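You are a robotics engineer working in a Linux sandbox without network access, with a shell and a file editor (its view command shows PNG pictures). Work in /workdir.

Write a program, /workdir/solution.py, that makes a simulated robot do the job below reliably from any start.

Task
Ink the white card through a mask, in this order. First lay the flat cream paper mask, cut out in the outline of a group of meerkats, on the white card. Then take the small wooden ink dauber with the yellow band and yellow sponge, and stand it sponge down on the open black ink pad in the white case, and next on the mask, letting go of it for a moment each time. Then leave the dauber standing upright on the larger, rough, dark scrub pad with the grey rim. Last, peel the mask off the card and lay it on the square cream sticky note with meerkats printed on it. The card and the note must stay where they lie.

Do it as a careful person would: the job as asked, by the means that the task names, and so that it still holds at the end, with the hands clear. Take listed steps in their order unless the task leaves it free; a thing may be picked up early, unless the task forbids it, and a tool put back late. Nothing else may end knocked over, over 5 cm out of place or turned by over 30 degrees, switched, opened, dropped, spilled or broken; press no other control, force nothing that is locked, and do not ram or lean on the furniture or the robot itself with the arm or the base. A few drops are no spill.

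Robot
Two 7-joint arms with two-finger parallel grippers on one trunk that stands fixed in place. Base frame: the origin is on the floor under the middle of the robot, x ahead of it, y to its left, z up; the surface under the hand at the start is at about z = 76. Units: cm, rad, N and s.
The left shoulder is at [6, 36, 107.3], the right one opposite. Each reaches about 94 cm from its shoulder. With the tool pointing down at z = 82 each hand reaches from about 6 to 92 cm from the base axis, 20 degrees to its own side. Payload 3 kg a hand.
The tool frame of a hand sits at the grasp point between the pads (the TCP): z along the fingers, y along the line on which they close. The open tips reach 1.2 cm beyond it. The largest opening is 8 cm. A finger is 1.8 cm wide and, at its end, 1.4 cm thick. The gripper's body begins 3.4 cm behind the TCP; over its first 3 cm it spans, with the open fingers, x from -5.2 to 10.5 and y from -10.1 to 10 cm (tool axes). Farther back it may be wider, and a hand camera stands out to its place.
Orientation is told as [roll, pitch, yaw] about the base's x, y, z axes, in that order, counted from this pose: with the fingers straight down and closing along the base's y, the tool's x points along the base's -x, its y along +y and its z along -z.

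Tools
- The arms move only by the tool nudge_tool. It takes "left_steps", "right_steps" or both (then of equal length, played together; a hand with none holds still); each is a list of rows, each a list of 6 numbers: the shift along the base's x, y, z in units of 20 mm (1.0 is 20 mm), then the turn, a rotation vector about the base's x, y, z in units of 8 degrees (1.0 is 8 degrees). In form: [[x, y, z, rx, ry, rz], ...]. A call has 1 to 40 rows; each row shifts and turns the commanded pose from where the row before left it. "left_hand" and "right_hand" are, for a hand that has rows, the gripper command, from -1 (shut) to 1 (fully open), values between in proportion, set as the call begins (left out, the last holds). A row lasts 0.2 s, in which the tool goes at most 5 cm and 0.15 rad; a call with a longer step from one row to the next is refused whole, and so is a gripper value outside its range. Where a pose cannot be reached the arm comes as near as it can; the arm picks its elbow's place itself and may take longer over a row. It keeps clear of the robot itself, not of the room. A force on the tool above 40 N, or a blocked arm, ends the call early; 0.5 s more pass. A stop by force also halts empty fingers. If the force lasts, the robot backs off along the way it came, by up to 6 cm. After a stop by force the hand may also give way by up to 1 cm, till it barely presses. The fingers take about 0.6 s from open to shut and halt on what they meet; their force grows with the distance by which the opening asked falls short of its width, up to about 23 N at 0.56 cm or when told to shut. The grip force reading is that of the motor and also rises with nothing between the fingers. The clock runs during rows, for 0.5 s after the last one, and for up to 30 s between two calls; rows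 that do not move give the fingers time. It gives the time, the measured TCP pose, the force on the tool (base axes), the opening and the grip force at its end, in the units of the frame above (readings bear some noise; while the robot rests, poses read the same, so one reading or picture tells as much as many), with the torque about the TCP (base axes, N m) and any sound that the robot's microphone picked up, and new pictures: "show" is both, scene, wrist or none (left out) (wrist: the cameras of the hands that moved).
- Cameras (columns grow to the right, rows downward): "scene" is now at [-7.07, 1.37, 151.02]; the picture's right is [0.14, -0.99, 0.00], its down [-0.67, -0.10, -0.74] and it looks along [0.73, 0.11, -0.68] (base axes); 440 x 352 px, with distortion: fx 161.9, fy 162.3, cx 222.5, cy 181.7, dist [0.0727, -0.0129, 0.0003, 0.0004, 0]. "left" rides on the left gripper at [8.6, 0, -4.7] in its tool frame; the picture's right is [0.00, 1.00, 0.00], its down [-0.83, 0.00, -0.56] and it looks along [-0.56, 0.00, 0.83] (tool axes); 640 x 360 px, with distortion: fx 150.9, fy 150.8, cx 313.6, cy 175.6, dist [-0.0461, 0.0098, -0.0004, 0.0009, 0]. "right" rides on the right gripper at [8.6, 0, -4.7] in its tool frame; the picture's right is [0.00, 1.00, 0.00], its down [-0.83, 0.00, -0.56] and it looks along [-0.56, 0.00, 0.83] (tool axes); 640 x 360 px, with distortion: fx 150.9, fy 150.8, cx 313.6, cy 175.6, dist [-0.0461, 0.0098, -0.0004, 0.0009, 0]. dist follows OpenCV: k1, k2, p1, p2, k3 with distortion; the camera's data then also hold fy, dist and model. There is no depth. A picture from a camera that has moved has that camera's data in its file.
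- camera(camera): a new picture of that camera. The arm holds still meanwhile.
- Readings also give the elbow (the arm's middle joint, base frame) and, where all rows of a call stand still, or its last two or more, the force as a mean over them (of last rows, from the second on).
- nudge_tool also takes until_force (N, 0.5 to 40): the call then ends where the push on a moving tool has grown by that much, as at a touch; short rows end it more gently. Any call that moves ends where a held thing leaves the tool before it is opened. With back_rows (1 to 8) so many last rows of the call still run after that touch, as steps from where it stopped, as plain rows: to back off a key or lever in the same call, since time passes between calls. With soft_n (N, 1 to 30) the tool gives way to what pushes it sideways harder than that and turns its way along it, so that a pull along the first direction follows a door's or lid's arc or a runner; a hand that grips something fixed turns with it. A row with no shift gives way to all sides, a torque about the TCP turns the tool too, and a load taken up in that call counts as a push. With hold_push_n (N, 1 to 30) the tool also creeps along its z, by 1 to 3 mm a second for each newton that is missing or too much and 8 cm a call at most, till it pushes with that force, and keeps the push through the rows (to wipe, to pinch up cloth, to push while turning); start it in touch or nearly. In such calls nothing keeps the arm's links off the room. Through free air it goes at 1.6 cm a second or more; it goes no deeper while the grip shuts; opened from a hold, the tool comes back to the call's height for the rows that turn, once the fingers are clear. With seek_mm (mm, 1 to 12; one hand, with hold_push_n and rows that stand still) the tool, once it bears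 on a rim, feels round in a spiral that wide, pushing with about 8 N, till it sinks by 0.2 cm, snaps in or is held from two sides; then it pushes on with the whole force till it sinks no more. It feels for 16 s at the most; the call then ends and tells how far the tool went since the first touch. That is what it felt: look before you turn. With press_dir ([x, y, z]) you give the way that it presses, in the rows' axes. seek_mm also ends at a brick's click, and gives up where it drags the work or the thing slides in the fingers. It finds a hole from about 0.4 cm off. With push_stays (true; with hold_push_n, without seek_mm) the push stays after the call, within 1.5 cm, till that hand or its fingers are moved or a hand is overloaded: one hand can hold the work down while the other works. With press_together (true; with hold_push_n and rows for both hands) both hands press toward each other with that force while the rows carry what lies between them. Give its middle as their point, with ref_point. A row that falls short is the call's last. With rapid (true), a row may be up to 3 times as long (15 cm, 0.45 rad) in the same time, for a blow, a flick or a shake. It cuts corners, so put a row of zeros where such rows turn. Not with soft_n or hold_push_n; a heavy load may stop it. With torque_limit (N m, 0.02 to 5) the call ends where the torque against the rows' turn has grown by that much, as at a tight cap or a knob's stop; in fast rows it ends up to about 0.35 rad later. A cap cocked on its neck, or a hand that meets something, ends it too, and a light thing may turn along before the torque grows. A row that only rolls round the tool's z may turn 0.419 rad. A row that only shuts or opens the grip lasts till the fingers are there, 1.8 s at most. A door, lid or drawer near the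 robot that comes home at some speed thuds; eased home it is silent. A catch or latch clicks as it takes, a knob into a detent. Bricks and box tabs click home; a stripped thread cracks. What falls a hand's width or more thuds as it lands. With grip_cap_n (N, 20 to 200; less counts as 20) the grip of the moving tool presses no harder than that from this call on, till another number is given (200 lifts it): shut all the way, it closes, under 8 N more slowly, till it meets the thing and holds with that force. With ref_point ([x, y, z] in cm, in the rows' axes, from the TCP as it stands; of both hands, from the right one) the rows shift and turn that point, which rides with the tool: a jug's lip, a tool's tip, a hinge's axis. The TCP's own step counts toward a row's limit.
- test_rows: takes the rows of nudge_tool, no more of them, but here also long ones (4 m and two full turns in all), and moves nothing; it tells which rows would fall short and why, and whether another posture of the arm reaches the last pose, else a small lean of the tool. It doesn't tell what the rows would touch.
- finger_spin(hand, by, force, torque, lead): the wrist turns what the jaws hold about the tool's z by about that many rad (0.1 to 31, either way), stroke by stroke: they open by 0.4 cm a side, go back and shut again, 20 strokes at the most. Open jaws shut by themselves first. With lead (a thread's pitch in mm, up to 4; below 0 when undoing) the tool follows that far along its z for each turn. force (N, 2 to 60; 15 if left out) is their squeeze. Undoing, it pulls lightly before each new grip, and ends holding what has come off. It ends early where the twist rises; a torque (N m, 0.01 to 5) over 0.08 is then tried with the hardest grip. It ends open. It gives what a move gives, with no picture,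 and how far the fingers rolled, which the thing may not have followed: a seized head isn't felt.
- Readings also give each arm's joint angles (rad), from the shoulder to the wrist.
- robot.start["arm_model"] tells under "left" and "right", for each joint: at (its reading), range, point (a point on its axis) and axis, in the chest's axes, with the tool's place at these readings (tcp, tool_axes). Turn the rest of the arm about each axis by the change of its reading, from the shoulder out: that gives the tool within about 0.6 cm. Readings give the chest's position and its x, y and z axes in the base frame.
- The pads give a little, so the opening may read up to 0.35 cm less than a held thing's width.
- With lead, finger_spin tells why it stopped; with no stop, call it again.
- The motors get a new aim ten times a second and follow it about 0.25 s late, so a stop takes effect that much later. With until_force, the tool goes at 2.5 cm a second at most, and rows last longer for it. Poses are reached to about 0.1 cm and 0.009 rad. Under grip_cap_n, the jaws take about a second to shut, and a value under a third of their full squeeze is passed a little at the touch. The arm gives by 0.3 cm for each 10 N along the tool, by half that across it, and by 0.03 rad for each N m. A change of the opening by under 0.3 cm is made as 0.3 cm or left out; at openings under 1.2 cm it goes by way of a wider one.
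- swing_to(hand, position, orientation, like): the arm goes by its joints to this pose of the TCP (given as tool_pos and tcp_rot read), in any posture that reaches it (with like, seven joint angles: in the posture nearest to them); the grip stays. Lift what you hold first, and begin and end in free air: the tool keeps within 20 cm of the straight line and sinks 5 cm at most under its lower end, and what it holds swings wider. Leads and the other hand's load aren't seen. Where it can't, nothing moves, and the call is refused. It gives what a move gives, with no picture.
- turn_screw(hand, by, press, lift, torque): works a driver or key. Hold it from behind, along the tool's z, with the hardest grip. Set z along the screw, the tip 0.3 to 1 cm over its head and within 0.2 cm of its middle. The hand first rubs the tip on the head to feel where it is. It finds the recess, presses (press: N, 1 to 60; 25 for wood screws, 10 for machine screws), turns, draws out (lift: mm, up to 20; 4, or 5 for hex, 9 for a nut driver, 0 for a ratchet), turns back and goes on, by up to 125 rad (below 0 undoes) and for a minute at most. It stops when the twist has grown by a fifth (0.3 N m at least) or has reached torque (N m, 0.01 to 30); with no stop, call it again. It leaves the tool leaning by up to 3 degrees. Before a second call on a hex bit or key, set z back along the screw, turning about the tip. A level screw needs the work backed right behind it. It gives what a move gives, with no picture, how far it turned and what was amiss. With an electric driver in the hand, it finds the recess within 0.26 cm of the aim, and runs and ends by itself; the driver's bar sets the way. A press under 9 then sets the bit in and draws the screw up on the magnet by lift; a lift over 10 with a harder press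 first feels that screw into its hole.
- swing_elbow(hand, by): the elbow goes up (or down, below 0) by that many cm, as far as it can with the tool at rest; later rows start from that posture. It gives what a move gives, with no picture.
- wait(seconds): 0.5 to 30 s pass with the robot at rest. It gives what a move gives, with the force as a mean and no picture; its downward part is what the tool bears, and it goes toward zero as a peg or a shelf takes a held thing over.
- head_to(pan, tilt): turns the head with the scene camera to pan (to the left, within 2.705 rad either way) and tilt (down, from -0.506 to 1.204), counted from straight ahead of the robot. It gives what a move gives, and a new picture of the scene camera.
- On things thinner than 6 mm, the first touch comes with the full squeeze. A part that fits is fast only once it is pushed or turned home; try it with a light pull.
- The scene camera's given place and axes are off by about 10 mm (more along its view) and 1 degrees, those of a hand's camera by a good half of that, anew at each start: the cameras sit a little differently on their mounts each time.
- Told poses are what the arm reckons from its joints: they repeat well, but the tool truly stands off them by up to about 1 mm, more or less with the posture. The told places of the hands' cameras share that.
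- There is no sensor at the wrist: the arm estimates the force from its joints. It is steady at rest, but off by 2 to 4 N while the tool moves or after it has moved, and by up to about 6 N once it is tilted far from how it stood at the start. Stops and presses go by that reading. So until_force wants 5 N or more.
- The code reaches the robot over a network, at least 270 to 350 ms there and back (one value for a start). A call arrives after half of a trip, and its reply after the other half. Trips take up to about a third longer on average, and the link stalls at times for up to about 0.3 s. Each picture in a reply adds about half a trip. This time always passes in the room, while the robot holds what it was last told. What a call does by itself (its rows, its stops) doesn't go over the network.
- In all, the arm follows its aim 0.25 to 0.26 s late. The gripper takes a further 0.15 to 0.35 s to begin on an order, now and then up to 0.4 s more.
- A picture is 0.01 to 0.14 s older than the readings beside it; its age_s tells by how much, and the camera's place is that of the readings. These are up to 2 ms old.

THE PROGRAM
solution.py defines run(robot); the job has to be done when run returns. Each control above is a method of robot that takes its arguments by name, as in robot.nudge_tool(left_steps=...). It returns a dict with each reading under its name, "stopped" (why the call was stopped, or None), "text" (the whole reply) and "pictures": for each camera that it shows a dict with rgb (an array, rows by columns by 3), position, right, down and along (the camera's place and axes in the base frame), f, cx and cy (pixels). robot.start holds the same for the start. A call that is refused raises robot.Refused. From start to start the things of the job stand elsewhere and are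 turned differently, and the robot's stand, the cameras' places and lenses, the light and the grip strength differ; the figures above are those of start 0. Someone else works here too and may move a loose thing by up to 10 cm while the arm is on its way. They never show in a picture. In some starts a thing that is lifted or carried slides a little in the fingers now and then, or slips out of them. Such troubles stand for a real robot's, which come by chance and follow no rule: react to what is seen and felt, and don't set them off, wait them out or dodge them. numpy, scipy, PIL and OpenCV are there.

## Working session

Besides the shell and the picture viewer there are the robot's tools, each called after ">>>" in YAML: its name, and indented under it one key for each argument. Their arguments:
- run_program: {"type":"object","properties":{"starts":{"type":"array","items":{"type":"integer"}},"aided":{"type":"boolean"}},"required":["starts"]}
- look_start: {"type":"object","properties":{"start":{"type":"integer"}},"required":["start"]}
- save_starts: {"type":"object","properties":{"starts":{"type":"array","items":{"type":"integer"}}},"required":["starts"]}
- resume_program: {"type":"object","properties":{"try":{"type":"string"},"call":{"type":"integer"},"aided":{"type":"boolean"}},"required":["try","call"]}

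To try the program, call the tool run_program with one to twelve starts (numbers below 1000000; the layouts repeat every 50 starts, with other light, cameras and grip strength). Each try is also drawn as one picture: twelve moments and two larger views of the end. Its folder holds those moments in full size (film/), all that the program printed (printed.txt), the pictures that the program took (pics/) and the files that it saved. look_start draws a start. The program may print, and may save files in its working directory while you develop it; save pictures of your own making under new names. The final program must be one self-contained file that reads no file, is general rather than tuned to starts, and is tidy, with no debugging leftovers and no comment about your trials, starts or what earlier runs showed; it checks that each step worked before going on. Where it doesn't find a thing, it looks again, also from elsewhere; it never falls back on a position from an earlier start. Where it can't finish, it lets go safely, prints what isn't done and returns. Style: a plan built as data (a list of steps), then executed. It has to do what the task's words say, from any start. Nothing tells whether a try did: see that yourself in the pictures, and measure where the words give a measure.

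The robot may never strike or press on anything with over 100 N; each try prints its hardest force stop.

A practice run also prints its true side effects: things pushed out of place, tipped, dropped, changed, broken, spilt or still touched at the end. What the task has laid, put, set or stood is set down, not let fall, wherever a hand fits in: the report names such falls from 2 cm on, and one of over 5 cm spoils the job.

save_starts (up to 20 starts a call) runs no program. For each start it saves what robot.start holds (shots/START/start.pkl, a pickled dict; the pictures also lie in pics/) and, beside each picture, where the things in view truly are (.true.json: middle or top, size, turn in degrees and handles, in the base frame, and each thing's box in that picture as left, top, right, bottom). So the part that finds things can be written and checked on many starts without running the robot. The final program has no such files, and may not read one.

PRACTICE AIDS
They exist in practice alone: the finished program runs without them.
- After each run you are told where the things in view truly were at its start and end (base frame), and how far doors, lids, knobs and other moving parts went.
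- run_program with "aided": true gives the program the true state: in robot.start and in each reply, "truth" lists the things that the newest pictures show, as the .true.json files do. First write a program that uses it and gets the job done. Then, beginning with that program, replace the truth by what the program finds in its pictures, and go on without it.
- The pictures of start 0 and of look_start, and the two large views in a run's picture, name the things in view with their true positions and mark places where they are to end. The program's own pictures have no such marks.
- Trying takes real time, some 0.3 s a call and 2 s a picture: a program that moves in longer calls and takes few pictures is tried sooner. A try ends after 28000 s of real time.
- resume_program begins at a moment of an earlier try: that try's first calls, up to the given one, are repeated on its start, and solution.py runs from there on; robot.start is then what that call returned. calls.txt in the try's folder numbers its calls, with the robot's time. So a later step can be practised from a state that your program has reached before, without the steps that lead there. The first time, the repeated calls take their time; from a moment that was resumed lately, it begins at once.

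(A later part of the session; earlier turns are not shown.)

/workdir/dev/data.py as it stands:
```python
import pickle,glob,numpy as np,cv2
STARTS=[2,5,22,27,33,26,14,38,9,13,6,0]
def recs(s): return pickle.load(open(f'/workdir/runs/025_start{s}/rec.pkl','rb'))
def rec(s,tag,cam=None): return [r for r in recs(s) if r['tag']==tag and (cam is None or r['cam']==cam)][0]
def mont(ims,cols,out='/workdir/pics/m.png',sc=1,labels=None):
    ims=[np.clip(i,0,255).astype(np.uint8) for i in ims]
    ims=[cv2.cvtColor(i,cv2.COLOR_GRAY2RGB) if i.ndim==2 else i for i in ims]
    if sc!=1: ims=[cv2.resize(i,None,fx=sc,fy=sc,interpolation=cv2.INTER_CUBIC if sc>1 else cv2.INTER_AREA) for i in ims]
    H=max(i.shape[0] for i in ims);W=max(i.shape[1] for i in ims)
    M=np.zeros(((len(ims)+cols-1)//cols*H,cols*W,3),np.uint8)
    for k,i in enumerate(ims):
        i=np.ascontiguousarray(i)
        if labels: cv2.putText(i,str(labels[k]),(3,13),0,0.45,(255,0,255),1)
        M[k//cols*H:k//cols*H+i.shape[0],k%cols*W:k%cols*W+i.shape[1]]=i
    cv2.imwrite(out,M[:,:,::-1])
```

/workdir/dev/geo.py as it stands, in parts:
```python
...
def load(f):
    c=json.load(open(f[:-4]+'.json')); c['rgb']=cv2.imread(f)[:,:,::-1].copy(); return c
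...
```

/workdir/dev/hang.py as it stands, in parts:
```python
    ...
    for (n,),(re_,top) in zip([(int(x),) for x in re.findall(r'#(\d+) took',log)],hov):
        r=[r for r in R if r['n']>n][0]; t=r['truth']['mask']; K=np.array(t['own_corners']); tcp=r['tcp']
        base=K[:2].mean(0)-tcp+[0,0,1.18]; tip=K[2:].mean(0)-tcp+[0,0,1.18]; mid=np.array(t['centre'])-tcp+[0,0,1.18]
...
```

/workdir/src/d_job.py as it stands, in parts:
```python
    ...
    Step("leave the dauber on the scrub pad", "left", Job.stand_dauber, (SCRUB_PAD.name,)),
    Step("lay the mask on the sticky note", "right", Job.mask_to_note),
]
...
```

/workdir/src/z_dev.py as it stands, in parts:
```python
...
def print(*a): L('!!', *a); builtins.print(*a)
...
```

```bash
cd /workdir/src; cat b_vision.py; cd /workdir; ls; ls dev; cat dev/sm.sh dev/from.sh dev/rr.py dev/end.py
```

```text
# ---------------------------------------------------------------- seeing

class View:
    """A hand camera's picture together with the geometry that it was taken in."""

    def __init__(self, picture, tcp, tool, opening, mount):
        self.picture, self.tcp, self.tool, self.opening = picture, tcp, tool, opening
        red, green, blue = np.moveaxis(picture["rgb"].astype(np.float32) + 6.0, -1, 0)
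        self.layers = {"light": np.log((red + green + blue) / 3), "blue": np.log(blue / red),
                       "yellow": np.log(np.minimum(red, green) / blue)}
        self.set_mount(mount)

    def set_mount(self, mount):
        """Put the camera at a place in the tool frame, with a roll about its line of sight."""
        if mount is None:
            mount = np.append((self.picture["position"] - self.tcp) @ self.tool, 0.0)
        told = np.array([self.picture[axis] for axis in ("right", "down", "along")], float)
        self.mount, self.eye = mount, self.tcp + self.tool @ mount[:3]
        self.axes = turn(mount[3]) @ told

    def project(self, points):
        lens = self.picture
        ray = (np.asarray(points, float) - self.eye) @ self.axes.T
        depth = np.maximum(ray[..., 2], 1e-3)
        x, y = ray[..., 0] / depth, ray[..., 1] / depth
        k1, k2, p1, p2, k3 = lens["dist"]
        r2 = np.minimum(x * x + y * y, 9.0)
        radial = 1 + r2 * (k1 + r2 * (k2 + r2 * k3))
        u = lens["f"] * (x * radial + 2 * p1 * x * y + p2 * (r2 + 2 * x * x)) + lens["cx"]
        v = lens["fy"] * (y * radial + p1 * (r2 + 2 * y * y) + 2 * p2 * x * y) + lens["cy"]
        return np.stack([u, v], -1)

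    def unproject(self, pixel, z):
        """The point at height z that shows at this pixel."""
        lens = self.picture
        matrix = np.array([[lens["f"], 0, lens["cx"]], [0, lens["fy"], lens["cy"]], [0, 0, 1]])
        flat = cv2.undistortPoints(np.array([[pixel]], float), matrix, np.asarray(lens["dist"]))
        ray = np.append(flat.ravel(), 1.0) @ self.axes
        return self.eye + ray * (z - self.eye[2]) / min(ray[2], -1e-3)

    def pad_marks(self):
        """For each finger pad, the column of its inner side and the row of its tip."""
        half = self.opening / 2
        return np.array([(self.project(self.tcp + self.tool @ [-0.9, side * half, 0.6])[0],
                          self.project(self.tcp + self.tool @ [0.9, side * (half + 0.5), 0.92])[1])
                         for side in (-1, 1)])

    def clear(self, pixels):
        """Which pixels lie in the picture and are not hidden by the hand."""
        (left, tip), (right, _) = self.pad_marks()
        u, v = pixels[..., 0], pixels[..., 1]
        outside = np.maximum(left - u, u - right)
        lowest = np.where(outside < -4, tip + 45, tip - 4 + np.clip(outside - 35, 0, 45))
        return (u > 1) & (u < self.picture["rgb"].shape[1] - 2) & (v > 1) & (v < lowest)

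    def sample(self, layer, points):
        """A layer's values at these points, and whether each of them is in sight."""
        pixels = self.project(points)
        values = ndimage.map_coordinates(self.layers[layer], [pixels[..., 1], pixels[..., 0]],
                                         order=1, mode="nearest")
        return values, self.clear(pixels)


def lattice(half_x, half_y, step):
    return np.meshgrid(*(step * np.arange(-round(half / step), round(half / step) + 1)
                         for half in (half_x, half_y)), indexing="ij")


def edge_along(profile, start, way):
    """Where a brightness profile, followed out of a dark area near `start`, is half way up."""
    near = np.arange(start - 4, start + 5)
    steepest = near[np.argmax(way * np.gradient(profile)[near])]
    span = steepest + way * np.arange(-3, 4)
    rising = np.maximum.accumulate(profile[span])
    return float(np.interp((rising[0] + rising[-1]) / 2, rising, span))


def find_mount(view):
    """The camera's mount as the black finger pads show it, or None if they are not distinct."""
    grey = np.exp(view.layers["light"])
    dark = cv2.GaussianBlur(grey, (0, 0), 0.8) < 0.47 * np.percentile(grey[195:275, 230:400], 60)
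    labels, count = ndimage.label(ndimage.binary_opening(dark, np.ones((7, 7))))
    blobs = [np.nonzero(labels == k) for k in range(1, count + 1)]
    marks = []
    for side, (column, row) in zip((-1, 1), view.pad_marks()):
        near = [(v, u) for v, u in blobs if 250 < len(u) < 1400
                and math.hypot(u.mean() - column - 9 * side, v.mean() - row - 18) < 36]
        if len(near) != 1:
            return None
        v, u = near[0]
        inner = u.max() if side < 0 else u.min()
        tip = edge_along(grey[:, inner + side * np.arange(5, 13)].mean(1), v.min(), -1)
        marks.append((edge_along(grey[round(tip) + np.arange(10, 18)].mean(0), inner, -side), tip))

    def misfit(mount):
        view.set_mount(mount)
        return np.append(view.pad_marks() - marks, 15 * mount[3])

    return optimize.least_squares(misfit, view.mount).x


def find_patch(view, patch, around, radius):
    """The best place for a rectangle whose four sides all show the patch's contrast."""
    step, blur = 0.2, 0.25
    half = np.array(patch.size) / 2
    x, y = lattice(*[radius + np.hypot(*half) + 1] * 2, step)
    sides = np.round(half / step).astype(int)

    def best_at(heading):
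        frame = Place(np.array([*around[:2], patch.z]), heading)
        values, seen = view.sample(patch.layer, frame.point(x, y))
        seen = ndimage.minimum_filter(seen, 5)
        slopes = [ndimage.gaussian_filter(values, blur / step, order) * 3 * blur / step
                  / patch.contrast for order in ((1, 0), (0, 1))]
        weight = seen * np.exp(-(ndimage.maximum_filter(np.hypot(*slopes), 5) / 5) ** 2)
        support = []
        for axis, slope in enumerate(slopes):
            line = ndimage.uniform_filter1d(np.tanh(slope) * weight, 2 * sides[1 - axis], 1 - axis)
            support += [np.roll(line, sides[axis], axis), -np.roll(line, -sides[axis], axis)]
        score = (np.min(support, 0) + np.mean(support, 0)) / 2 * (np.hypot(x, y) <= radius)
        k = np.unravel_index(np.argmax(score), score.shape)
        return Place(frame.point(x[k], y[k]), heading, float(score[k]))

    period = math.pi / 2 if half[0] == half[1] else math.pi
    found = max(map(best_at, np.arange(-period / 2, period / 2, period / 30)), key=score_of)
    return max(map(best_at, found.heading + np.radians(np.arange(-3, 4))), key=score_of)


def score_of(place):
    return place.score


def mask_stencil(x, y, blur):
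    """The mask's softened silhouette at points of its own frame, and the points near it."""
    step, half = 0.04, 150
    shape = np.zeros((2 * half + 1,) * 2, np.uint8)
    cv2.fillPoly(shape, [np.round(MASK_OUTLINE[:, ::-1] / step + half).astype(np.int32)], 1)
    depth = (ndimage.distance_transform_edt(shape) - ndimage.distance_transform_edt(1 - shape))
    depth = ndimage.map_coordinates(depth * step, [x / step + half, y / step + half],
                                    order=1, mode="nearest")
    return 0.5 + 0.5 * np.tanh(depth / blur), depth > -0.9


def find_mask(view, z, contrast, around, radius):
    """The mask lying flat at height z, where it is bluer than its ground by about `contrast`."""
    step = 0.2
    frame = Place(np.array([*around[:2], z]))
    x, y = lattice(radius + 5, radius + 5, step)
    values, seen = view.sample("blue", frame.point(x, y))
    values, seen = (values / contrast).astype(np.float32), seen.astype(np.float32)
    headings = np.radians(np.arange(-180, 180, 12))
    tx, ty = lattice(5, 5, step)
    cos, sin = np.cos(headings)[:, None, None], np.sin(headings)[:, None, None]
    best = Place(frame.at, 0.0, -1.0)
    for heading, shape, near in zip(headings, *mask_stencil(cos * tx + sin * ty,
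                                                            cos * ty - sin * tx, 0.25)):
        mean = (near / near.sum()).astype(np.float32)
        pattern = (mean * (shape - shape[near].mean()) / shape[near].std()).astype(np.float32)
        spread = cv2.filter2D(values ** 2, -1, mean) - cv2.filter2D(values, -1, mean) ** 2
        score = cv2.filter2D(values, -1, pattern) / np.sqrt(np.maximum(spread, 0) + 0.02)
        score *= (cv2.filter2D(seen, -1, mean) > 0.8) & (np.hypot(x, y) <= radius)
        k = np.unravel_index(np.argmax(score), score.shape)
        if score[k] > best.score:
            best = Place(frame.point(x[k], y[k]), heading, float(score[k]))
    return fit_mask(view, contrast, best) if best.score > 0.5 else best


def fit_mask(view, contrast, guess):
    """Refine the mask's place on its outline, leaving out the head, which may be turned up."""
    x, y = lattice(4.0, 4.4, 0.08)
    shape, near = mask_stencil(x, y, 0.15)
    near &= (x < 1.8) & view.sample("blue", guess.point(x, y))[1]
    if near.sum() < 2000:
        return Place(guess.at, guess.heading, 0.0)
    x, y = x[near], y[near]
    terms = np.column_stack([shape[near], np.ones_like(x), x, y])
    solver = np.linalg.pinv(terms)

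    def explain(change):
        place = Place(guess.point(change[0], change[1]), guess.heading + change[2] / 3)
        values = view.sample("blue", place.point(x, y))[0] / contrast
        weights = solver @ values
        signal = max(weights[0], 0.0) * terms[:, 0].std()
        place.score = signal / math.sqrt(signal ** 2 + np.var(values - terms @ weights) + 0.005)
        return place

    simplex = np.vstack([np.zeros(3), 0.2 * np.eye(3)])
    fit = optimize.minimize(lambda change: -explain(change).score, simplex[0], method="Nelder-Mead",
                            options={"initial_simplex": simplex, "xatol": 0.004, "fatol": 1e-4})
    return explain(fit.x)


def head_reach(view, contrast, mask):
    """How far the head reaches along the mask's x: less than HEAD_TIP if it is turned up."""
    along = np.arange(0.8, 3.6, 0.02)
    x, y = np.meshgrid(along, HEAD_Y + np.linspace(-0.2, 0.2, 9), indexing="ij")
    profile = view.sample("blue", mask.point(x, y))[0].mean(1) / contrast
    level = (np.median(profile[along < 1.6]) + np.median(profile[along > 3.1])) / 2
    return float(along[0] + 0.02 * np.count_nonzero(profile > level))


def shading(view, place):
    """How dark print and ink make the paper round a place."""
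    values = view.sample("light", place.point(*lattice(1.2, 2.4, 0.1)))[0]
    return ndimage.gaussian_filter(np.percentile(values, 80) - values, 3)


def draw_dauber(view, foot, axis):
    """How yellow the dauber would show: a picture cut-out and its upper left pixel."""
    heights = np.arange(0.0, 5.01, 0.1)
    radii, shades = (np.interp(heights, DAUBER_PROFILE[:, 0], DAUBER_PROFILE[:, k]) for k in (1, 2))
    angles = np.linspace(0, 2 * math.pi, 20, endpoint=False)
    ring = np.column_stack([np.cos(angles), np.sin(angles)]) @ np.linalg.svd([axis])[2][1:]
    discs = view.project(foot + heights[:, None, None] * axis + radii[:, None, None] * ring)
    margin = 2 + 0.3 * np.ptp(discs[0], axis=0).max()
    corner = np.floor(discs.min((0, 1)) - margin).astype(int)
    size = np.minimum(np.ceil(discs.max((0, 1)) + margin).astype(int) - corner, 200)
    canvas = np.zeros(3 * size[::-1], np.float32)
    for k in np.argsort(heights * np.dot(view.eye - foot, axis)):
        outline = np.round((discs[k] - corner) * 3 + 1).astype(np.int32)
        cv2.fillConvexPoly(canvas, outline, float(shades[k]))
    small = cv2.resize(canvas, tuple(int(n) for n in size), interpolation=cv2.INTER_AREA)
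    return cv2.GaussianBlur(small, (0, 0), 1.0), corner


def match_dauber(view, yellow, place):
    """Slide the drawn dauber over the picture near a place; gives the place where it fits best."""
    axis = turn(place.heading)[:, 0] if place.fallen else UP
    start = place.point(-DAUBER_MIDDLE, 0, DAUBER_RADIUS) if place.fallen else place.at
    foot, border, score = start, 220, 0.0
    padded = cv2.copyMakeBorder(yellow, *[border] * 4, cv2.BORDER_CONSTANT, value=0)
    for reach in (12, 3):
        band = view.project(foot + DAUBER_BAND * axis)
        if not view.clear(band):
            return replace(place, score=0.0)
        drawn, corner = draw_dauber(view, foot, axis)
        left, top = np.maximum(corner + border - reach, 0)
        window = padded[top:top + drawn.shape[0] + 2 * reach, left:left + drawn.shape[1] + 2 * reach]
        gain = cv2.matchTemplate(window, drawn, cv2.TM_CCOEFF) / (drawn.var() * drawn.size + 1e-6)
        scores = cv2.matchTemplate(window, drawn, cv2.TM_CCOEFF_NORMED) * np.clip(gain / 0.5, 0, 1)
        scores = cv2.resize(scores, None, fx=5, fy=5, interpolation=cv2.INTER_CUBIC)
        _, score, _, peak = cv2.minMaxLoc(scores)
        band = band + (np.array(peak) - 2) / 5 - reach
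        foot = view.unproject(band, foot[2] + DAUBER_BAND * axis[2]) - DAUBER_BAND * axis
    return replace(place, at=place.at + foot - start, score=float(score))


def yellow_spots(view, wood):
    """How much yellower than the table's wood each pixel is, up to 1, and where that peaks."""
    yellow = np.clip(view.layers["yellow"] - wood - 0.03, 0, None).astype(np.float32) / 0.3
    lit = np.clip((np.exp(view.layers["light"]) - 25) / 20, 0, 1)
    smooth = cv2.GaussianBlur(yellow * lit, (0, 0), 1.2)
    rows, columns = np.nonzero((smooth == ndimage.maximum_filter(smooth, 9)) & (smooth > 0.5))
    spots = np.column_stack([columns, rows]).astype(float)
    return np.minimum(yellow, 1) * lit, spots[view.clear(spots)]


def find_dauber(view, wood, ground, around, radius):
    """The dauber, standing or fallen; `ground` gives the height of what lies under a point."""
    yellow, spots = yellow_spots(view, wood)

    def under(spot, height):
        for z in (INK_PAD.z, SCRUB_PAD.z, PAPER, TABLE):
            point = view.unproject(spot, z + height) - height * UP
            if ground(point) >= z:
                break
        return point

    guesses = []
    for spot in spots:
        guesses.append(Place(under(spot, DAUBER_BAND)))
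        band = under(spot, DAUBER_RADIUS)
        guesses += [Place(band - (DAUBER_BAND - DAUBER_MIDDLE) * turn(heading)[:, 0], heading,
                          fallen=True) for heading in np.radians(np.arange(0, 360, 20))]
    best = max((match_dauber(view, yellow, guess) for guess in guesses
                if np.linalg.norm(guess.at[:2] - around[:2]) < radius),
               key=score_of, default=Place(around, score=0.0))
    if best.fallen:
        headings = best.heading + np.radians(np.arange(-12, 13, 3) + [[0], [180]]).ravel()
        best = max((match_dauber(view, yellow, replace(best, heading=heading))
                    for heading in headings), key=score_of)
    return best
dev
layouts.txt
pics
runs
shots
solution.py
src
src_v1
src_v2
src_v3
src_v4
start0
tl.py
c1.py
cb.py
data.py
e1.py
e10.py
e11.py
e12.py
e13.py
e14.py
e15.py
e16.py
e17.py
e18.py
e2.py
e3.py
e4.py
e5.py
e6.py
e7.py
e8.py
e9.py
ed.py
end.py
expo.py
f1.py
f2.py
f3.py
from.sh
g1.py
g2.py
g3.py
g4.py
g5.py
geo.py
hang.py
ink.py
j.py
last.sh
lg.sh
lib.py
mk.sh
mont.py
moved.py
mv2.py
nb.py
rr.py
sat.py
sm.sh
t1.py
t10.py
t11.py
t12.py
t2.py
t3.py
t4.py
t5.py
t5r.py
t6.py
t7.py
t8.py
t9.py
v0.py
vt.py
x.py
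#!/bin/bash
# sm.sh RUN : short summary of every start of a run
cd /workdir
for d in runs/$1_*; do echo "## $d $(grep -c '^  \.' $d/log.txt) calls; none-looks $(grep -c 'spot.* none' $d/log.txt); tabs $(grep -c '^#.* tab ' $d/log.txt); swings $(grep -c SWING $d/log.txt); took $(grep -o 'took.* w[0-9.]*' $d/log.txt | grep -o 'w.*' | tr '\n' ' '); $(grep -o 'blot.*' $d/log.txt | tail -1)"; grep -E '^!!' $d/log.txt | cut -c1-${2:-150}; grep -E 'STOP|SOUND' $d/log.txt | grep -v 'force on the tool.*changed' | grep -v 'left the tool'| cut -c1-240; done
#!/bin/bash
# from.sh k : build a dev program that begins at plan step k
cd /workdir/src; printf "\nPLAN = PLAN[$1:]\n$2\n" > /tmp/from.py; ./mk.sh z_dev.py /tmp/from.py
import sys; sys.path.insert(0,'/workdir/dev')
from data import *
import glob
def RR(run): return pickle.load(open(glob.glob(f'/workdir/runs/{run}*/rec.pkl')[0],'rb'))
if __name__=='__main__':
    run=sys.argv[1]; ns=[int(x) for x in sys.argv[2].split(',')]; sc=float(sys.argv[3]) if len(sys.argv)>3 else 1
    crop=[int(x) for x in sys.argv[4].split(',')] if len(sys.argv)>4 else [0,0,640,360]
    R={r['n']:r for r in RR(run)}
    mont([R[n]['pic']['rgb'][crop[1]:crop[3],crop[0]:crop[2]] for n in ns],min(len(ns),max(1,int(1300/((crop[2]-crop[0])*sc)))),sc=sc,labels=ns)
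import sys,glob,re,numpy as np,math
# end.py RUN : card drift and turn after each step; the presses (z before, after, force)
for d in sorted(glob.glob(f'/workdir/runs/{sys.argv[1]}_*')):
    log=open(d+'/log.txt').read()
    T=[re.findall(r'T\[([-\d.,]+)\](\[[-\d.,]+)?',l) for l in log.split('\n') if l.startswith('    T')]
    T=[t for t in T if len(t)==3]
    C=[np.array(t[1][0].split(','),float) for t in T]
    K=[np.array(t[1][1][1:].strip(',').split(',')[:5],float) for t in T]
    A=[round(math.degrees(math.atan2(k[3]-k[0],k[1]-k[4]))) for k in K]
    P=re.findall(r',([\d.]+)\] \S+ F\S+ w.*\n  \.\d+ t\d+ \w16 \[[-\d.]+,[-\d.]+,([\d.]+)\] \S+ F\[[-\d]+,[-\d]+,([-\d]+)\] w1\.[5-9]',log)
    if T: print(d[-11:],'card',' '.join('%.1f/%d'%(np.linalg.norm(c-C[0]),a) for c,a in zip(C[1:],A[1:])),'| press',' '.join('%s%+.2f(%s)'%(a,float(b)-float(a),f) for a,b,f in P if abs(float(a)-float(b))<1.8))
```

```bash
cd /workdir; ls runs/069_start70 runs/069_start70/film; awk '/== .* lay the mask on the card/,/== .* ink pad/' runs/069_start70/log.txt | sed -E 's/ q\[[^]]*\] e\[[^]]*\]//' | cut -c1-170
```

```text
runs/069_start70:
calls.txt
film
film.png
log.txt
pics
printed.txt
rec.pkl
solution.py

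runs/069_start70/film:
00_0s.png
01_44s.png
02_80s.png
03_115s.png
04_162s.png
05_230s.png
06_322s.png
07_446s.png
08_618s.png
09_724s.png
10_846s.png
11_979s.png
== 39 lay the mask on the card
  .40 t74 r2 [33.47,-14.27,87.20] [-0.004,-0.003,1.572] F[2,-1,-1] w0.00 g30  
  .41 t76 r8 [62.15,-4.04,90.99] [0.004,0.000,1.573] F[1,0,0] w0.00 g29  
  .42 t77 r1 [62.08,-4.08,90.94] [0.000,0.000,1.572] F[0,0,1] w0.00 g30  
#42 spot white card [60.76,0.74,76.33] -1.0 s0.67 T[60.9,0.5,76.3][5
  .43 t80 r3 [60.77,3.73,84.17] [0.002,0.003,1.569] F[0,-1,-0] w0.00 g30  
  .44 t81 r2 [60.71,3.72,83.86] [0.003,0.002,1.571] F[2,-0,1] w0.00 g30  
  .45 t82 r1 [60.72,3.72,83.89] [0.002,0.002,1.571] F[2,-0,1] w0.00 g30  
#45 spot white card [60.76,0.54,76.33] -1.0 s0.64 T[60.9,0.5,76.3][5
  .46 t84 r2 [60.74,3.73,84.17] [0.002,0.002,1.571] F[0,-1,0] w0.00 g30  
  .47 t86 r4 [46.30,-1.91,84.22] [-0.002,0.000,1.571] F[1,-1,-1] w0.00 g30  
  .48 t87 r2 [46.39,-1.98,83.48] [0.002,0.002,1.571] F[1,-1,0] w0.00 g30  
  .49 t88 r1 [46.39,-1.99,83.49] [0.002,0.002,1.571] F[1,-1,0] w0.00 g30  
#49 spot mask [46.36,-4.99,76.00] 0.5 s0.97 T[46.4,-5.0,76.0][
  .50 t90 r2 [46.37,-2.02,84.23] [0.002,0.002,1.571] F[1,-0,-1] w0.00 g30  
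  .51 t91 r2 [47.09,-5.45,84.22] [0.002,-0.007,1.581] F[0,-1,0] w4.77 g0  
  .52 t92 r3 [47.19,-5.56,79.95] [0.002,-0.005,1.581] F[1,-0,-1] w4.77 g0  
  .53 t94 r2 [47.07,-5.48,80.03] [-0.007,0.003,1.581] F[0,-2,-0] w4.77 g0  
  .54 t95 r1 [47.09,-5.49,80.02] [-0.007,0.003,1.581] F[0,-1,-0] w4.77 g0  
#54 hover [46.34,-4.97,76.00] 0.5 s0.97 reach 2.84 T[46.4,-5.0,76.0][45.0,-1.6,76.0,45.0,-8.4,76.0,48.9,-6.2,76.0,49.1,-5.1,76.0]76.0
  .55 t96 r3 [47.09,-5.44,77.72] [0.007,0.005,1.576] F[0,-1,1] w4.77 g0  
  .56 t98 r14 [47.10,-5.43,77.25] [0.007,0.004,1.576] F[1,0,1] w4.77 g0 STOP stopped in row 6 (right hand): the force on the tool changed by as much as was asked; the com
  .57 t101 r10 [46.20,-5.41,77.69] [0.007,0.004,1.576] F[1,-0,-1] w4.77 g0  
  .58 t103 r4 [46.49,-5.45,78.60] [0.007,0.004,1.574] F[1,-0,-1] w4.77 g0  
#58 tab 0.12 77.25
  .59 t104 r2 [47.03,-5.42,80.02] [0.007,0.004,1.576] F[1,-0,-0] w4.77 g0  
  .60 t105 r1 [47.02,-5.43,80.00] [0.007,0.004,1.576] F[1,0,0] w4.77 g0  
#60 hover [46.33,-4.96,76.00] 0.5 s0.97 reach 2.30 T[46.4,-5.0,76.0][45.0,-1.6,76.0,45.0,-8.4,76.0,48.6,-6.2,76.2,48.6,-5.1,76.3]76.3
  .61 t106 r3 [48.52,-5.42,78.43] [-0.002,-0.002,1.585] F[-1,0,-0] w1.39 g0  
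  .62 t108 r4 [48.53,-5.42,78.45] [-0.002,-0.002,1.585] F[-1,0,-0] w1.39 g0  
  .63 t110 r4 [48.54,-5.45,77.40] [-0.002,-0.002,1.576] F[1,-0,1] w1.39 g0  
  .64 t112 r4 [48.54,-5.44,77.41] [-0.002,-0.002,1.576] F[1,-0,0] w0.95 g0  
  .65 t115 r4 [48.60,-5.47,77.42] [-0.002,-0.002,1.576] F[1,0,0] w0.81 g0  
  .66 t117 r4 [48.60,-5.47,77.42] [-0.002,-0.002,1.576] F[1,0,1] w0.00 g36  
  .67 t118 r4 [48.60,-5.47,77.42] [-0.002,-0.002,1.576] F[1,0,0] w0.00 g36  
  .68 t120 r4 [48.60,-5.47,77.42] [-0.002,-0.002,1.576] F[0,0,0] w0.41 g0  
  .69 t122 r4 [48.60,-5.47,77.42] [-0.002,-0.002,1.576] F[1,0,0] w0.00 g30  
  .70 t124 r4 [48.60,-5.47,77.42] [-0.002,-0.002,1.576] F[1,0,0] w0.00 g26  
  .71 t126 r4 [48.60,-5.47,77.42] [-0.002,-0.002,1.576] F[1,0,0] w0.41 g0  
  .72 t128 r4 [48.60,-5.47,77.42] [-0.002,-0.002,1.576] F[1,0,0] w0.00 g29  
  .73 t129 r4 [48.60,-5.47,77.42] [-0.002,-0.002,1.576] F[1,0,0] w0.00 g28  
  .74 t135 r26 [44.98,-5.48,83.61] [-0.002,-0.002,1.576] F[1,1,-0] w0.00 g28  
  .75 t136 r1 [44.97,-5.47,83.63] [-0.002,-0.002,1.576] F[1,1,-0] w0.00 g30  
#75 took [44.97,-5.47,83.63] w0.00 T[44.2,-5.0,80.4][43.3,-1.6,79.5,43.2,-8.4,79.5,45.0,-6.2,82.3,45.0,-5.1,82.4]82.5
  .76 t138 r2 [44.97,-5.46,84.29] [-0.002,-0.002,1.576] F[1,-1,-0] w0.00 g28  
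  .77 t140 r8 [60.75,3.57,84.22] [0.000,-0.002,1.576] F[1,-1,0] w0.00 g28  
  .78 t141 r2 [60.72,3.53,83.77] [-0.002,-0.002,1.567] F[1,-0,-0] w0.00 g29  
  .79 t142 r1 [60.73,3.53,83.78] [-0.002,-0.002,1.567] F[1,-0,-0] w0.00 g27  
#79 spot white card [60.76,0.54,76.33] -1.0 s0.50 T[60.9,0.5,76.3][5
  .80 t144 r2 [60.71,3.53,84.18] [-0.002,-0.002,1.567] F[0,1,0] w0.00 g26  
  .81 t146 r2 [60.61,-1.11,84.22] [0.003,-0.004,1.553] F[2,-1,-1] w0.00 g28  
  .82 t147 r2 [60.60,-1.18,81.65] [-0.001,0.007,1.553] F[1,-0,1] w0.00 g28  
  .83 t148 r4 [60.64,-1.09,80.10] [0.000,0.007,1.553] F[1,-1,0] w0.00 g29  
  .84 t152 r12 [62.12,-1.12,77.93] [-0.001,0.007,1.553] F[0,-0,0] w0.00 g27  
  .85 t154 r4 [62.11,-1.11,77.92] [-0.001,0.007,1.553] F[0,-0,0] w0.41 g0  
  .86 t156 r4 [62.11,-1.11,77.92] [-0.001,0.007,1.553] F[0,-0,0] w0.99 g0  
  .87 t158 r4 [62.11,-1.12,77.92] [-0.001,0.007,1.553] F[0,-0,0] w3.00 g0  
  .88 t160 r5 [62.10,-1.16,84.23] [-0.001,0.005,1.553] F[1,1,0] w3.00 g0  
  .89 t161 r2 [60.06,2.41,84.22] [-0.002,0.006,1.569] F[1,-2,0] w3.00 g0  
  .90 t162 r2 [60.03,2.36,83.76] [0.000,-0.003,1.569] F[1,-1,0] w3.00 g0  
  .91 t163 r1 [60.03,2.37,83.78] [0.000,-0.003,1.569] F[1,-1,0] w3.00 g0  
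#91 spot mask [59.98,-0.81,76.33] 5.0 s0.95 T[60.0,-0.9,76.4][
    T[60.0,-0.9,76.4][58.3,2.4,76.4,58.9,-4.3,76.4,62.1,-1.9,76.7,62.1,-0.8,76.8]76.8 T[59.5,0.4,76.3][56.2,7.8,76.3,52.9,-4.5,76 T[33.4,-14.5,77.0] tilt 92 blot -1.00
== 91 stand the dauber on the ink pad
```

```bash
cd /workdir; awk '/== 0/,/== .* lay the mask on the card/' runs/069_start70/log.txt | sed -E 's/ q\[[^]]*\] e\[[^]]*\]//' | cut -c1-150 | tail -32; python3 dev/rr.py 069_start70 79,91 1
```

```text
  .18 t38 r1 [38.01,-21.91,99.92] [-0.002,0.002,0.000] F[1,-1,-1] w4.00 g0  
#18 spot dauber [37.14,-13.89,76.00] 0.0 s0.93 T[37.3,-14.0,78.5] tilt 0
  .19 t41 r13 [37.12,-13.85,84.48] [0.000,0.002,1.571] F[-0,-1,-0] w4.00 g0  
  .20 t42 r1 [37.14,-13.87,84.49] [0.000,0.002,1.567] F[0,-0,0] w4.00 g0  
#20 spot dauber [37.28,-14.05,76.00] 0.0 s0.96 T[37.3,-14.0,78.5] tilt 0
  .21 t44 r3 [44.04,-19.07,87.55] [0.002,0.000,1.571] F[1,-0,0] w4.00 g0  
  .22 t45 r1 [44.02,-19.03,87.54] [0.002,0.000,1.571] F[1,0,1] w4.00 g0  
  .23 t47 r3 [37.21,-14.06,84.50] [0.000,0.002,1.569] F[2,-2,1] w4.00 g0  
  .24 t48 r1 [37.25,-14.06,84.49] [0.002,0.000,1.571] F[2,-2,1] w4.00 g0  
#24 spot dauber [37.29,-14.07,76.00] 0.0 s0.96 T[37.3,-14.0,78.5] tilt 0
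  .25 t50 r2 [37.32,-14.05,83.01] [0.002,0.000,1.571] F[1,0,0] w5.00 g0  
  .26 t52 r4 [37.32,-14.05,83.01] [0.002,0.000,1.571] F[1,0,0] w5.00 g0  
  .27 t54 r5 [37.25,-14.04,79.96] [-0.007,0.002,1.573] F[1,-0,1] w5.00 g0  
  .28 t56 r4 [37.26,-14.05,79.96] [-0.007,0.000,1.571] F[1,-0,1] w2.60 g0  
  .29 t58 r4 [37.26,-14.05,79.96] [-0.007,0.002,1.571] F[1,-0,1] w1.79 g38  
#29 gripped w1.79
  .30 t59 r3 [37.22,-14.05,84.21] [-0.007,0.000,1.571] F[1,-1,-0] w0.00 g29 STOP stopped in row 3 (right hand): the held thing left the tool; the comm
!! make room round the mask: the dauber slipped out of the fingers
  .31 t60 r2 [37.15,-14.02,87.20] [-0.007,0.000,1.571] F[1,0,-1] w0.00 g30  
  .32 t62 r4 [46.42,-2.01,84.21] [0.003,0.002,1.571] F[1,-1,0] w0.00 g29  
  .33 t63 r2 [46.32,-2.04,83.52] [0.002,0.002,1.571] F[0,-1,-1] w0.00 g30  
  .34 t64 r1 [46.32,-2.03,83.52] [0.002,0.002,1.571] F[1,-1,-0] w0.00 g29  
#34 spot mask [46.34,-5.00,76.00] 0.5 s0.97 T[46.4,-5.0,76.0][
  .35 t66 r2 [46.28,-2.03,84.20] [0.002,0.002,1.571] F[1,-1,-1] w0.00 g29  
  .36 t68 r4 [37.23,-14.08,84.48] [-0.007,-0.005,1.573] F[1,1,-0] w0.00 g30  
  .37 t69 r1 [37.23,-14.08,84.48] [-0.004,-0.002,1.571] F[1,0,0] w0.00 g30  
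#37 spot dauber [33.29,-14.48,76.00] 186.0 s0.95 FALLEN T[33.4,-14.5,77.0] tilt 92
  .38 t71 r2 [33.54,-14.37,84.51] [-0.005,-0.003,1.571] F[1,-2,0] w0.00 g30  
  .39 t72 r1 [33.55,-14.37,84.50] [-0.004,-0.002,1.571] F[1,-1,0] w0.00 g30  
#39 spot dauber [33.36,-14.48,76.00] 189.0 s0.96 FALLEN T[33.4,-14.5,77.0] tilt 92
    T[46.4,-5.0,76.0][45.0,-1.6,76.0,45.0,-8.4,76.0,48.9,-6.2,76.0,49.1,-5.1,76.0]76.0 T[60.9,0.5,76.3][55.8,6.9,76.3,55.8,-5.8,76 T[33.4,-14.5,77.0] 
== 39 lay the mask on the card
```

View /workdir/pics/m.png

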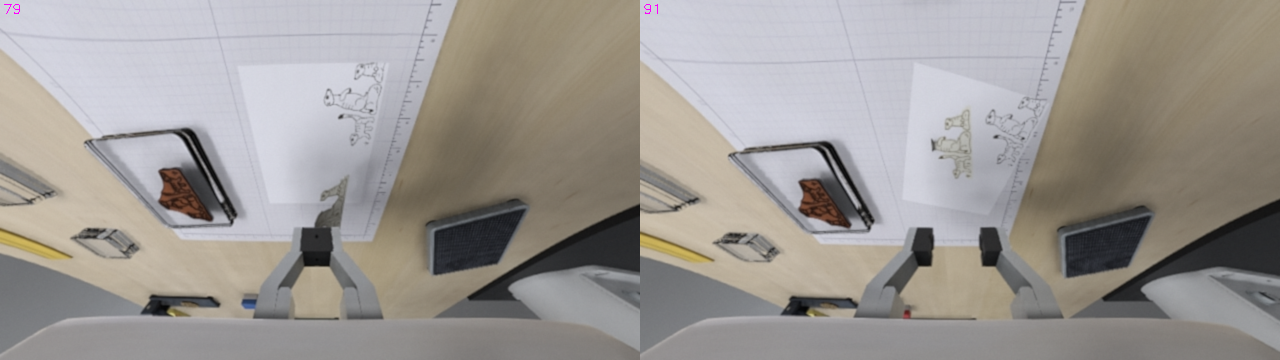

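```bash
cd /workdir; for s in 65 70 63; do echo "#### $s"; awk '/== .* stand the dauber on the mask/,/== .* scrub pad/' runs/069_start$s/log.txt | sed -E 's/ q\[[^]]*\] e\[[^]]*\]//' | cut -c1-135 | head -48 | tail -42; done
```

```text
#### 65
  .107 t202 r2 [56.40,3.58,83.77] [-0.002,-0.002,1.567] F[1,0,2] w4.97 g0  
  .108 t203 r1 [56.39,3.58,83.79] [-0.002,-0.002,1.567] F[1,1,2] w4.97 g0  
#108 spot white card [56.03,0.60,76.33] -2.0 s0.60 T[56.2,0.6,76.3][5
  .109 t205 r2 [56.40,3.56,84.15] [-0.002,-0.002,1.567] F[1,1,2] w4.97 g0  
  .110 t206 r4 [52.69,-8.22,84.92] [0.002,-0.005,1.578] F[1,-0,1] w4.97 g0  
  .111 t210 l14 [61.39,6.39,84.31] [-0.051,0.827,1.533] F[-0,-0,1] w1.21 g0  
  .112 t212 l4 [61.18,6.35,78.86] [-0.054,0.829,1.527] F[-1,-0,0] w1.21 g0  
  .113 t215 l17 [61.17,6.28,77.93] [-0.059,0.832,1.524] F[0,1,3] w1.21 g0 STOP stopped in row 11 (left hand): the force on the tool cha
  .114 t217 l6 [61.19,6.28,77.91] [-0.059,0.834,1.524] F[-0,1,6] w1.21 g0  
  .115 t218 r3 [55.93,2.28,84.16] [0.000,-0.003,1.559] F[-2,-8,2] w4.97 g0  
  .116 t219 r2 [56.06,2.34,84.02] [-0.005,-0.007,1.567] F[0,-8,3] w4.97 g0  
  .117 t220 r1 [56.06,2.36,84.02] [-0.005,-0.007,1.567] F[0,-8,3] w4.97 g0  
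#117 spot mask [56.38,-0.74,76.33] 3.3 s0.85 T[56.4,-0.7,76.4][
  .118 t224 r7 [69.75,-21.23,86.92] [0.003,0.009,1.585] F[0,0,0] w4.97 g0  
  .119 t225 r1 [69.74,-21.22,86.93] [0.002,0.012,1.583] F[0,0,0] w4.97 g0  
#119 spot dauber [69.81,-21.24,78.60] 0.0 s0.90 T[69.8,-21.2,81.1] tilt 0
  .120 t226 r2 [69.75,-21.24,85.59] [0.002,0.004,1.574] F[1,0,-0] w4.97 g0  
  .121 t228 r4 [69.74,-21.23,85.60] [0.002,0.004,1.574] F[0,0,0] w4.97 g0  
  .122 t230 r5 [69.87,-21.23,82.60] [0.003,-0.005,1.565] F[0,-0,-1] w4.97 g0  
  .123 t232 r4 [69.86,-21.21,82.62] [0.003,-0.005,1.565] F[1,-0,-1] w2.57 g0  
  .124 t234 r4 [69.85,-21.21,82.62] [0.003,-0.005,1.567] F[0,-0,-1] w1.78 g24  
#124 gripped w1.78
  .125 t235 r2 [69.80,-21.21,84.11] [0.003,-0.005,1.565] F[1,-1,-1] w1.78 g24  
  .126 t238 r11 [57.23,0.91,84.38] [0.016,-0.037,1.520] F[13,-28,2] w1.78 g24  
  .127 t240 r2 [57.02,1.30,84.46] [0.007,-0.030,1.534] F[1,-0,1] w1.78 g24 STOP stopped in row 2 (right hand): the force on the tool pa
  .128 t242 r6 [52.81,-8.40,84.80] [0.007,-0.028,1.534] F[1,1,0] w1.78 g24  
  .129 t243 l5 [61.16,7.79,84.27] [-0.159,0.925,1.436] F[-2,-1,-1] w1.21 g0  
  .130 t245 l2 [61.21,6.68,84.22] [-0.089,0.864,1.494] F[-1,-0,0] w1.21 g0  
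  .131 t248 l14 [42.00,38.04,100.03] [-0.007,0.002,0.000] F[1,-1,-1] w1.21 g0  
!! stand the dauber on the mask: the right hand was stopped in row 2 (right hand): the force on the tool passed its limit at 41 N (the 
  .132 t251 r9 [69.88,-21.20,84.24] [0.000,-0.002,1.565] F[0,1,0] w1.78 g24  
  .133 t255 r39 [69.90,-21.21,82.61] [-0.002,0.000,1.565] F[2,1,1] w1.78 g24 STOP stopped in row 18 (right hand): the force on the tool
  .134 t259 r16 [69.96,-21.18,82.56] [-0.007,-0.003,1.566] F[2,-0,10] w1.78 g24  
  .135 t260 r2 [69.98,-21.18,82.57] [-0.003,-0.003,1.573] F[1,-0,6] w1.78 g24  
  .136 t263 r4 [69.97,-21.18,82.58] [-0.003,-0.002,1.573] F[1,0,-0] w2.57 g0  
  .137 t265 r4 [69.97,-21.18,82.58] [-0.003,-0.002,1.573] F[1,0,-0] w4.97 g0  
  .138 t266 r3 [69.82,-21.20,85.27] [-0.001,-0.003,1.573] F[1,1,-2] w4.97 g0  
  .139 t268 r2 [69.92,-21.20,85.55] [-0.003,-0.003,1.573] F[1,1,-1] w4.97 g0  
  .140 t269 r2 [69.95,-21.20,87.06] [-0.003,-0.002,1.574] F[1,0,-1] w4.97 g0  
  .141 t270 r1 [69.95,-21.20,87.06] [-0.003,-0.002,1.572] F[1,0,-1] w4.97 g0  
#141 spot dauber [69.94,-21.27,78.60] 0.0 s0.91 T[69.9,-21.2,81.1] tilt 0
  .142 t273 r8 [56.03,3.57,84.13] [0.003,0.003,1.569] F[2,1,0] w4.97 g0  
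#### 70
  .159 t314 r2 [60.78,3.52,83.88] [-0.002,-0.002,1.567] F[0,-0,1] w4.86 g0  
  .160 t314 r1 [60.78,3.51,83.87] [-0.002,-0.002,1.567] F[0,-0,1] w4.86 g0  
#160 spot white card [59.44,0.30,76.33] -16.0 s0.60 T[59.5,0.4,76.3][5
  .161 t316 r2 [60.76,3.54,84.11] [-0.002,-0.002,1.567] F[0,0,0] w4.86 g0  
  .162 t318 r4 [54.02,-7.49,84.79] [0.004,-0.005,1.567] F[1,0,-0] w4.86 g0  
  .163 t322 l14 [65.94,4.59,84.20] [-0.056,0.831,1.529] F[-2,1,-1] w1.15 g0  
  .164 t325 l4 [65.82,4.46,78.86] [-0.056,0.831,1.529] F[-1,1,-1] w1.15 g0  
  .165 t328 l17 [65.85,4.48,77.98] [-0.054,0.830,1.530] F[-1,2,0] w1.15 g0 STOP stopped in row 10 (left hand): the force on the tool ch
  .166 t330 l6 [65.87,4.47,77.95] [-0.052,0.833,1.531] F[-2,2,6] w1.16 g0  
  .167 t331 r3 [60.07,1.65,84.34] [-0.011,-0.011,1.550] F[-8,-16,4] w4.86 g0  
  .168 t332 r2 [60.15,1.86,84.32] [-0.016,-0.016,1.550] F[-9,-20,10] w4.86 g0  
  .169 t333 r2 [60.10,1.84,84.32] [-0.016,-0.014,1.553] F[-7,-20,9] w4.86 g0  
  .170 t335 r2 [60.10,1.84,84.32] [-0.016,-0.014,1.553] F[-7,-20,9] w4.86 g0  
  .171 t336 r1 [60.10,1.84,84.33] [-0.016,-0.014,1.553] F[-7,-19,9] w4.86 g0  
#171 spot mask [60.64,0.26,76.33] 5.8 s0.96 T[60.7,0.2,76.4][5
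  .172 t338 r7 [74.52,-19.74,86.77] [0.025,0.019,1.602] F[0,0,1] w4.86 g0  
  .173 t340 r1 [74.52,-19.79,86.78] [0.021,0.021,1.600] F[1,-0,-0] w4.86 g0  
#173 spot dauber [74.65,-20.59,78.60] 0.0 s0.90 T[74.6,-20.4,81.1] tilt 0
  .174 t341 r2 [74.69,-20.60,85.60] [0.000,0.005,1.576] F[1,0,-0] w4.86 g0  
  .175 t343 r4 [74.68,-20.61,85.60] [0.000,0.005,1.578] F[1,0,-0] w4.86 g0  
  .176 t344 r5 [74.63,-20.57,82.55] [-0.002,-0.003,1.569] F[1,-0,1] w4.86 g0  
  .177 t346 r4 [74.62,-20.57,82.59] [-0.002,-0.003,1.569] F[1,-0,1] w2.56 g0  
  .178 t348 r4 [74.61,-20.57,82.60] [-0.002,-0.003,1.569] F[1,-0,1] w1.81 g38  
#178 gripped w1.81
  .179 t349 r2 [74.58,-20.61,84.13] [-0.002,-0.003,1.569] F[0,-0,-0] w1.81 g38  
  .180 t353 r12 [62.97,-0.66,84.50] [0.016,-0.044,1.515] F[0,-1,-1] w1.81 g38 STOP stopped in row 12 (right hand): the force on the too
  .181 t355 r6 [54.08,-7.49,84.79] [0.018,-0.045,1.513] F[1,0,-1] w1.81 g38  
  .182 t356 l5 [65.93,6.02,84.21] [-0.136,0.899,1.459] F[-2,1,-2] w1.15 g0  
  .183 t358 l2 [65.90,4.89,84.28] [-0.078,0.857,1.511] F[-1,2,-2] w1.15 g0  
  .184 t361 l14 [41.95,37.97,99.95] [0.005,0.000,-0.002] F[0,1,0] w1.15 g0  
!! stand the dauber on the mask: the right hand was stopped in row 12 (right hand): the force on the tool passed its limit at 43 N (the
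  .185 t364 r10 [74.75,-20.51,84.16] [0.002,0.002,1.571] F[1,0,1] w1.81 g38  
  .186 t366 r2 [74.63,-20.64,84.22] [0.002,0.002,1.571] F[0,0,0] w1.81 g38  
  .187 t370 r39 [74.72,-20.68,82.60] [0.002,0.002,1.571] F[1,-1,1] w1.81 g38 STOP stopped in row 17 (right hand): the force on the tool
  .188 t374 r16 [74.74,-20.73,82.59] [-0.005,0.000,1.569] F[0,-1,10] w1.81 g38  
  .189 t375 r2 [74.67,-20.71,82.57] [-0.005,0.000,1.569] F[1,-1,5] w1.81 g38  
  .190 t377 r4 [74.65,-20.68,82.58] [-0.002,0.001,1.571] F[1,0,-0] w2.60 g0  
  .191 t379 r4 [74.65,-20.68,82.58] [-0.002,0.001,1.571] F[1,0,-0] w5.00 g0  
  .192 t381 r3 [74.64,-20.65,85.29] [-0.002,0.000,1.571] F[1,0,-0] w5.00 g0  
  .193 t382 r2 [74.63,-20.71,87.08] [-0.002,0.001,1.571] F[1,-0,0] w5.00 g0  
  .194 t383 r1 [74.63,-20.71,87.09] [-0.002,0.001,1.571] F[1,-0,0] w5.00 g0  
#194 spot dauber [74.66,-20.67,78.60] 0.0 s0.90 T[74.6,-20.6,81.1] tilt 0
#### 63
  .111 t219 r2 [60.80,8.43,83.81] [-0.002,0.000,1.572] F[-0,1,0] w4.98 g0  
  .112 t220 r1 [60.80,8.44,83.82] [-0.002,0.000,1.572] F[-0,1,0] w4.98 g0  
#112 spot white card [60.93,5.42,76.33] -1.0 s0.63 T[61.0,5.6,76.3][5
  .113 t222 r2 [60.79,8.53,84.19] [-0.002,0.000,1.572] F[-0,-0,-0] w4.98 g0  
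  .114 t224 r4 [57.75,-3.55,84.84] [0.002,-0.005,1.574] F[0,2,-0] w4.98 g0  
  .115 t227 l14 [65.96,11.24,84.27] [-0.052,0.833,1.530] F[-2,2,2] w1.23 g0  
  .116 t229 l4 [66.06,11.20,78.92] [-0.057,0.834,1.525] F[-0,1,2] w1.23 g0  
  .117 t232 l17 [66.07,11.24,77.98] [-0.056,0.832,1.527] F[0,0,2] w1.23 g0 STOP stopped in row 9 (left hand): the force on the tool cha
  .118 t234 l6 [66.09,11.22,77.97] [-0.065,0.827,1.520] F[-1,0,7] w1.24 g0  
  .119 t235 r3 [60.31,6.93,84.16] [-0.002,0.002,1.562] F[0,-2,0] w4.98 g0  
  .120 t237 r2 [60.35,7.03,84.12] [-0.005,-0.005,1.569] F[0,-3,3] w4.98 g0  
  .121 t238 r1 [60.36,7.04,84.10] [-0.005,-0.005,1.567] F[-0,-3,4] w4.98 g0  
#121 spot mask [60.39,4.38,76.33] 0.8 s0.93 T[60.4,4.4,76.4][5
  .122 t241 r7 [74.73,-16.05,86.88] [0.005,0.002,1.583] F[-2,1,-2] w4.98 g0  
  .123 t242 r1 [74.74,-16.13,86.90] [0.004,0.003,1.581] F[-2,-0,-2] w4.98 g0  
#123 spot dauber [74.93,-16.26,78.60] 0.0 s0.91 T[74.8,-16.1,81.1] tilt 0
  .124 t244 r2 [74.90,-16.27,85.55] [0.005,0.004,1.573] F[-1,0,0] w4.98 g0  
  .125 t246 r4 [74.91,-16.25,85.60] [0.004,0.004,1.573] F[-1,0,0] w4.98 g0  
  .126 t248 r5 [74.90,-16.32,82.56] [0.003,-0.003,1.572] F[0,1,2] w4.98 g0  
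  .127 t250 r4 [74.86,-16.29,82.58] [0.003,-0.003,1.572] F[0,2,2] w2.58 g0  
  .128 t252 r4 [74.91,-16.29,82.61] [0.003,-0.003,1.572] F[-0,2,1] w1.78 g26  
#128 gripped w1.78
  .129 t253 r2 [74.88,-16.27,84.17] [0.003,-0.003,1.572] F[-2,2,2] w1.78 g26  
  .130 t256 r12 [60.55,7.09,84.30] [-0.005,-0.009,1.557] F[1,-3,2] w1.78 g26  
  .131 t258 r2 [60.61,7.29,84.27] [-0.009,-0.008,1.562] F[1,-8,9] w1.78 g26  
  .132 t259 r2 [60.56,7.34,84.16] [-0.014,-0.011,1.564] F[0,-11,12] w1.78 g25  
  .133 t260 r2 [60.22,7.30,83.53] [0.009,0.002,1.569] F[0,-8,5] w1.78 g26  
  .134 t262 r1 [60.23,7.30,83.53] [0.009,0.002,1.569] F[1,-8,5] w1.78 g26  
#134 spot mask [60.31,4.36,76.33] 0.8 s0.92 T[60.3,4.4,76.4][5
  .135 t264 r2 [60.08,7.28,83.69] [0.026,0.012,1.569] F[2,-9,-3] w1.78 g26  
  .136 t265 r2 [60.15,4.50,84.43] [-0.004,0.012,1.597] F[-1,2,0] w1.78 g26  
  .137 t266 r2 [60.38,4.06,81.97] [-0.007,-0.002,1.569] F[1,0,0] w1.78 g26  
  .138 t271 r22 [60.36,4.00,80.32] [-0.005,-0.002,1.569] F[-2,1,3] w1.78 g26 STOP stopped in row 17 (right hand): the force on the tool
  .139 t275 r16 [60.60,4.08,79.91] [-0.014,-0.005,1.568] F[3,-1,10] w1.78 g26  
  .140 t276 r2 [60.41,4.07,79.91] [-0.009,-0.004,1.567] F[2,2,5] w1.78 g26  
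  .141 t279 r4 [60.38,4.08,79.94] [-0.009,-0.004,1.567] F[-0,2,-0] w2.58 g0  
  .142 t281 r4 [60.37,4.08,79.95] [-0.009,-0.004,1.567] F[-0,2,-0] w4.98 g0  
  .143 t282 r3 [60.36,4.01,82.56] [-0.009,-0.004,1.567] F[-0,2,-0] w4.98 g0  
  .144 t284 r2 [60.34,4.00,82.91] [-0.009,-0.004,1.567] F[-1,2,0] w4.98 g0  
  .145 t285 r2 [60.32,4.08,84.78] [-0.009,-0.004,1.567] F[-0,2,1] w4.98 g0  
  .146 t286 r1 [60.34,4.07,84.78] [-0.009,-0.004,1.567] F[-0,2,1] w4.98 g0  
#146 spot dauber [60.78,4.51,76.33] 0.0 s0.92 T[60.8,4.5,78.9] tilt 4
```

```bash
cd /workdir; cat > dev/drift.py <<'EOF'
import sys,glob,pickle,math,numpy as np
# drift.py RUN,RUN : note and card drift between first and last sight (aided runs)
def ang(t):
    c=np.array(t['own_corners']).reshape(-1,3); d=c[0]-c[1]; return math.degrees(math.atan2(d[1],d[0]))
for run in sys.argv[1].split(','):
  for d in sorted(glob.glob(f'/workdir/runs/{run}_*')):
    try: R=pickle.load(open(d+'/rec.pkl','rb'))
    except Exception: continue
    out=[]
    for k in ('white card','sticky note'):
        T=[r['truth'][k] for r in R if r['truth'].get(k)]
        if not T: continue
        out.append('%s %.2f/%.0f'%(k[-4:],np.linalg.norm(np.subtract(T[-1]['centre'],T[0]['centre'])[:2]),ang(T[-1])-ang(T[0])))
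    print(d[-12:],*out)
EOF
python3 dev/drift.py 053,054,055,056,057,063,065,069; ls runs | tail -60 | tr '\n' ' '
```

```text
/055_start51 card 0.30/1 note 0.00/0
/055_start54 card 0.41/0 note 0.00/1
/055_start55 card 0.20/-0 note 0.00/0
/055_start56 card 0.40/0 note 0.00/1
/055_start57 card 0.40/0 note 0.00/1
/055_start58 card 0.00/0 note 0.00/0
/055_start59 card 0.41/-1 note 0.00/1
/055_start60 card 0.28/-1 note 0.00/1
/057_start58 card 0.00/0 note 0.00/0
/063_start52 card 0.32/1 note 0.00/0
/063_start58 card 0.40/0 note 0.00/1
/063_start60 card 0.50/0 note 0.00/1
/065_start52 card 0.20/-0 note 0.00/1
/065_start53 card 0.22/-3 note 0.00/1
/065_start61 card 0.30/-2 note 0.00/1
/065_start62 card 0.32/1 note 0.00/1
/069_start63 card 0.22/-3 note 0.00/1
/069_start64 card 0.22/-3 note 0.00/1
/069_start65 card 3.55/6 note 1.20/0
/069_start66 card 0.22/0 note 0.00/0
/069_start68 card 0.40/1 note 0.00/1
/069_start69 card 0.20/-0 note 0.00/1
/069_start70 card 4.44/15 note 1.80/0
/069_start71 card 0.30/1 note 0.00/1
/069_start72 card 0.32/0 note 0.00/1
/069_start73 card 0.14/-0 note 0.00/1
039_start0 040_start3 041_start0 041_start3 041_start32 042_start14 042_start17 042_start2 042_start33 043_start17 043_start2 044_start17 045_start2 046_start2 047_start2 048_start17 049_start17 050_start2 051_start2 052_start52 052_start67 052_start82 052_start87 053_start52 054_start52 055_start51 055_start54 055_start55 055_start56 055_start57 055_start58 055_start59 055_start60 057_start58 061_start102 061_start114 061_start130 061_start58 062_start52 063_start52 063_start58 063_start60 064_start52 065_start52 065_start53 065_start61 065_start62 066_start62 067_start62 068_start62 069_start63 069_start64 069_start65 069_start66 069_start68 069_start69 069_start70 069_start71 069_start72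 069_start73 
```

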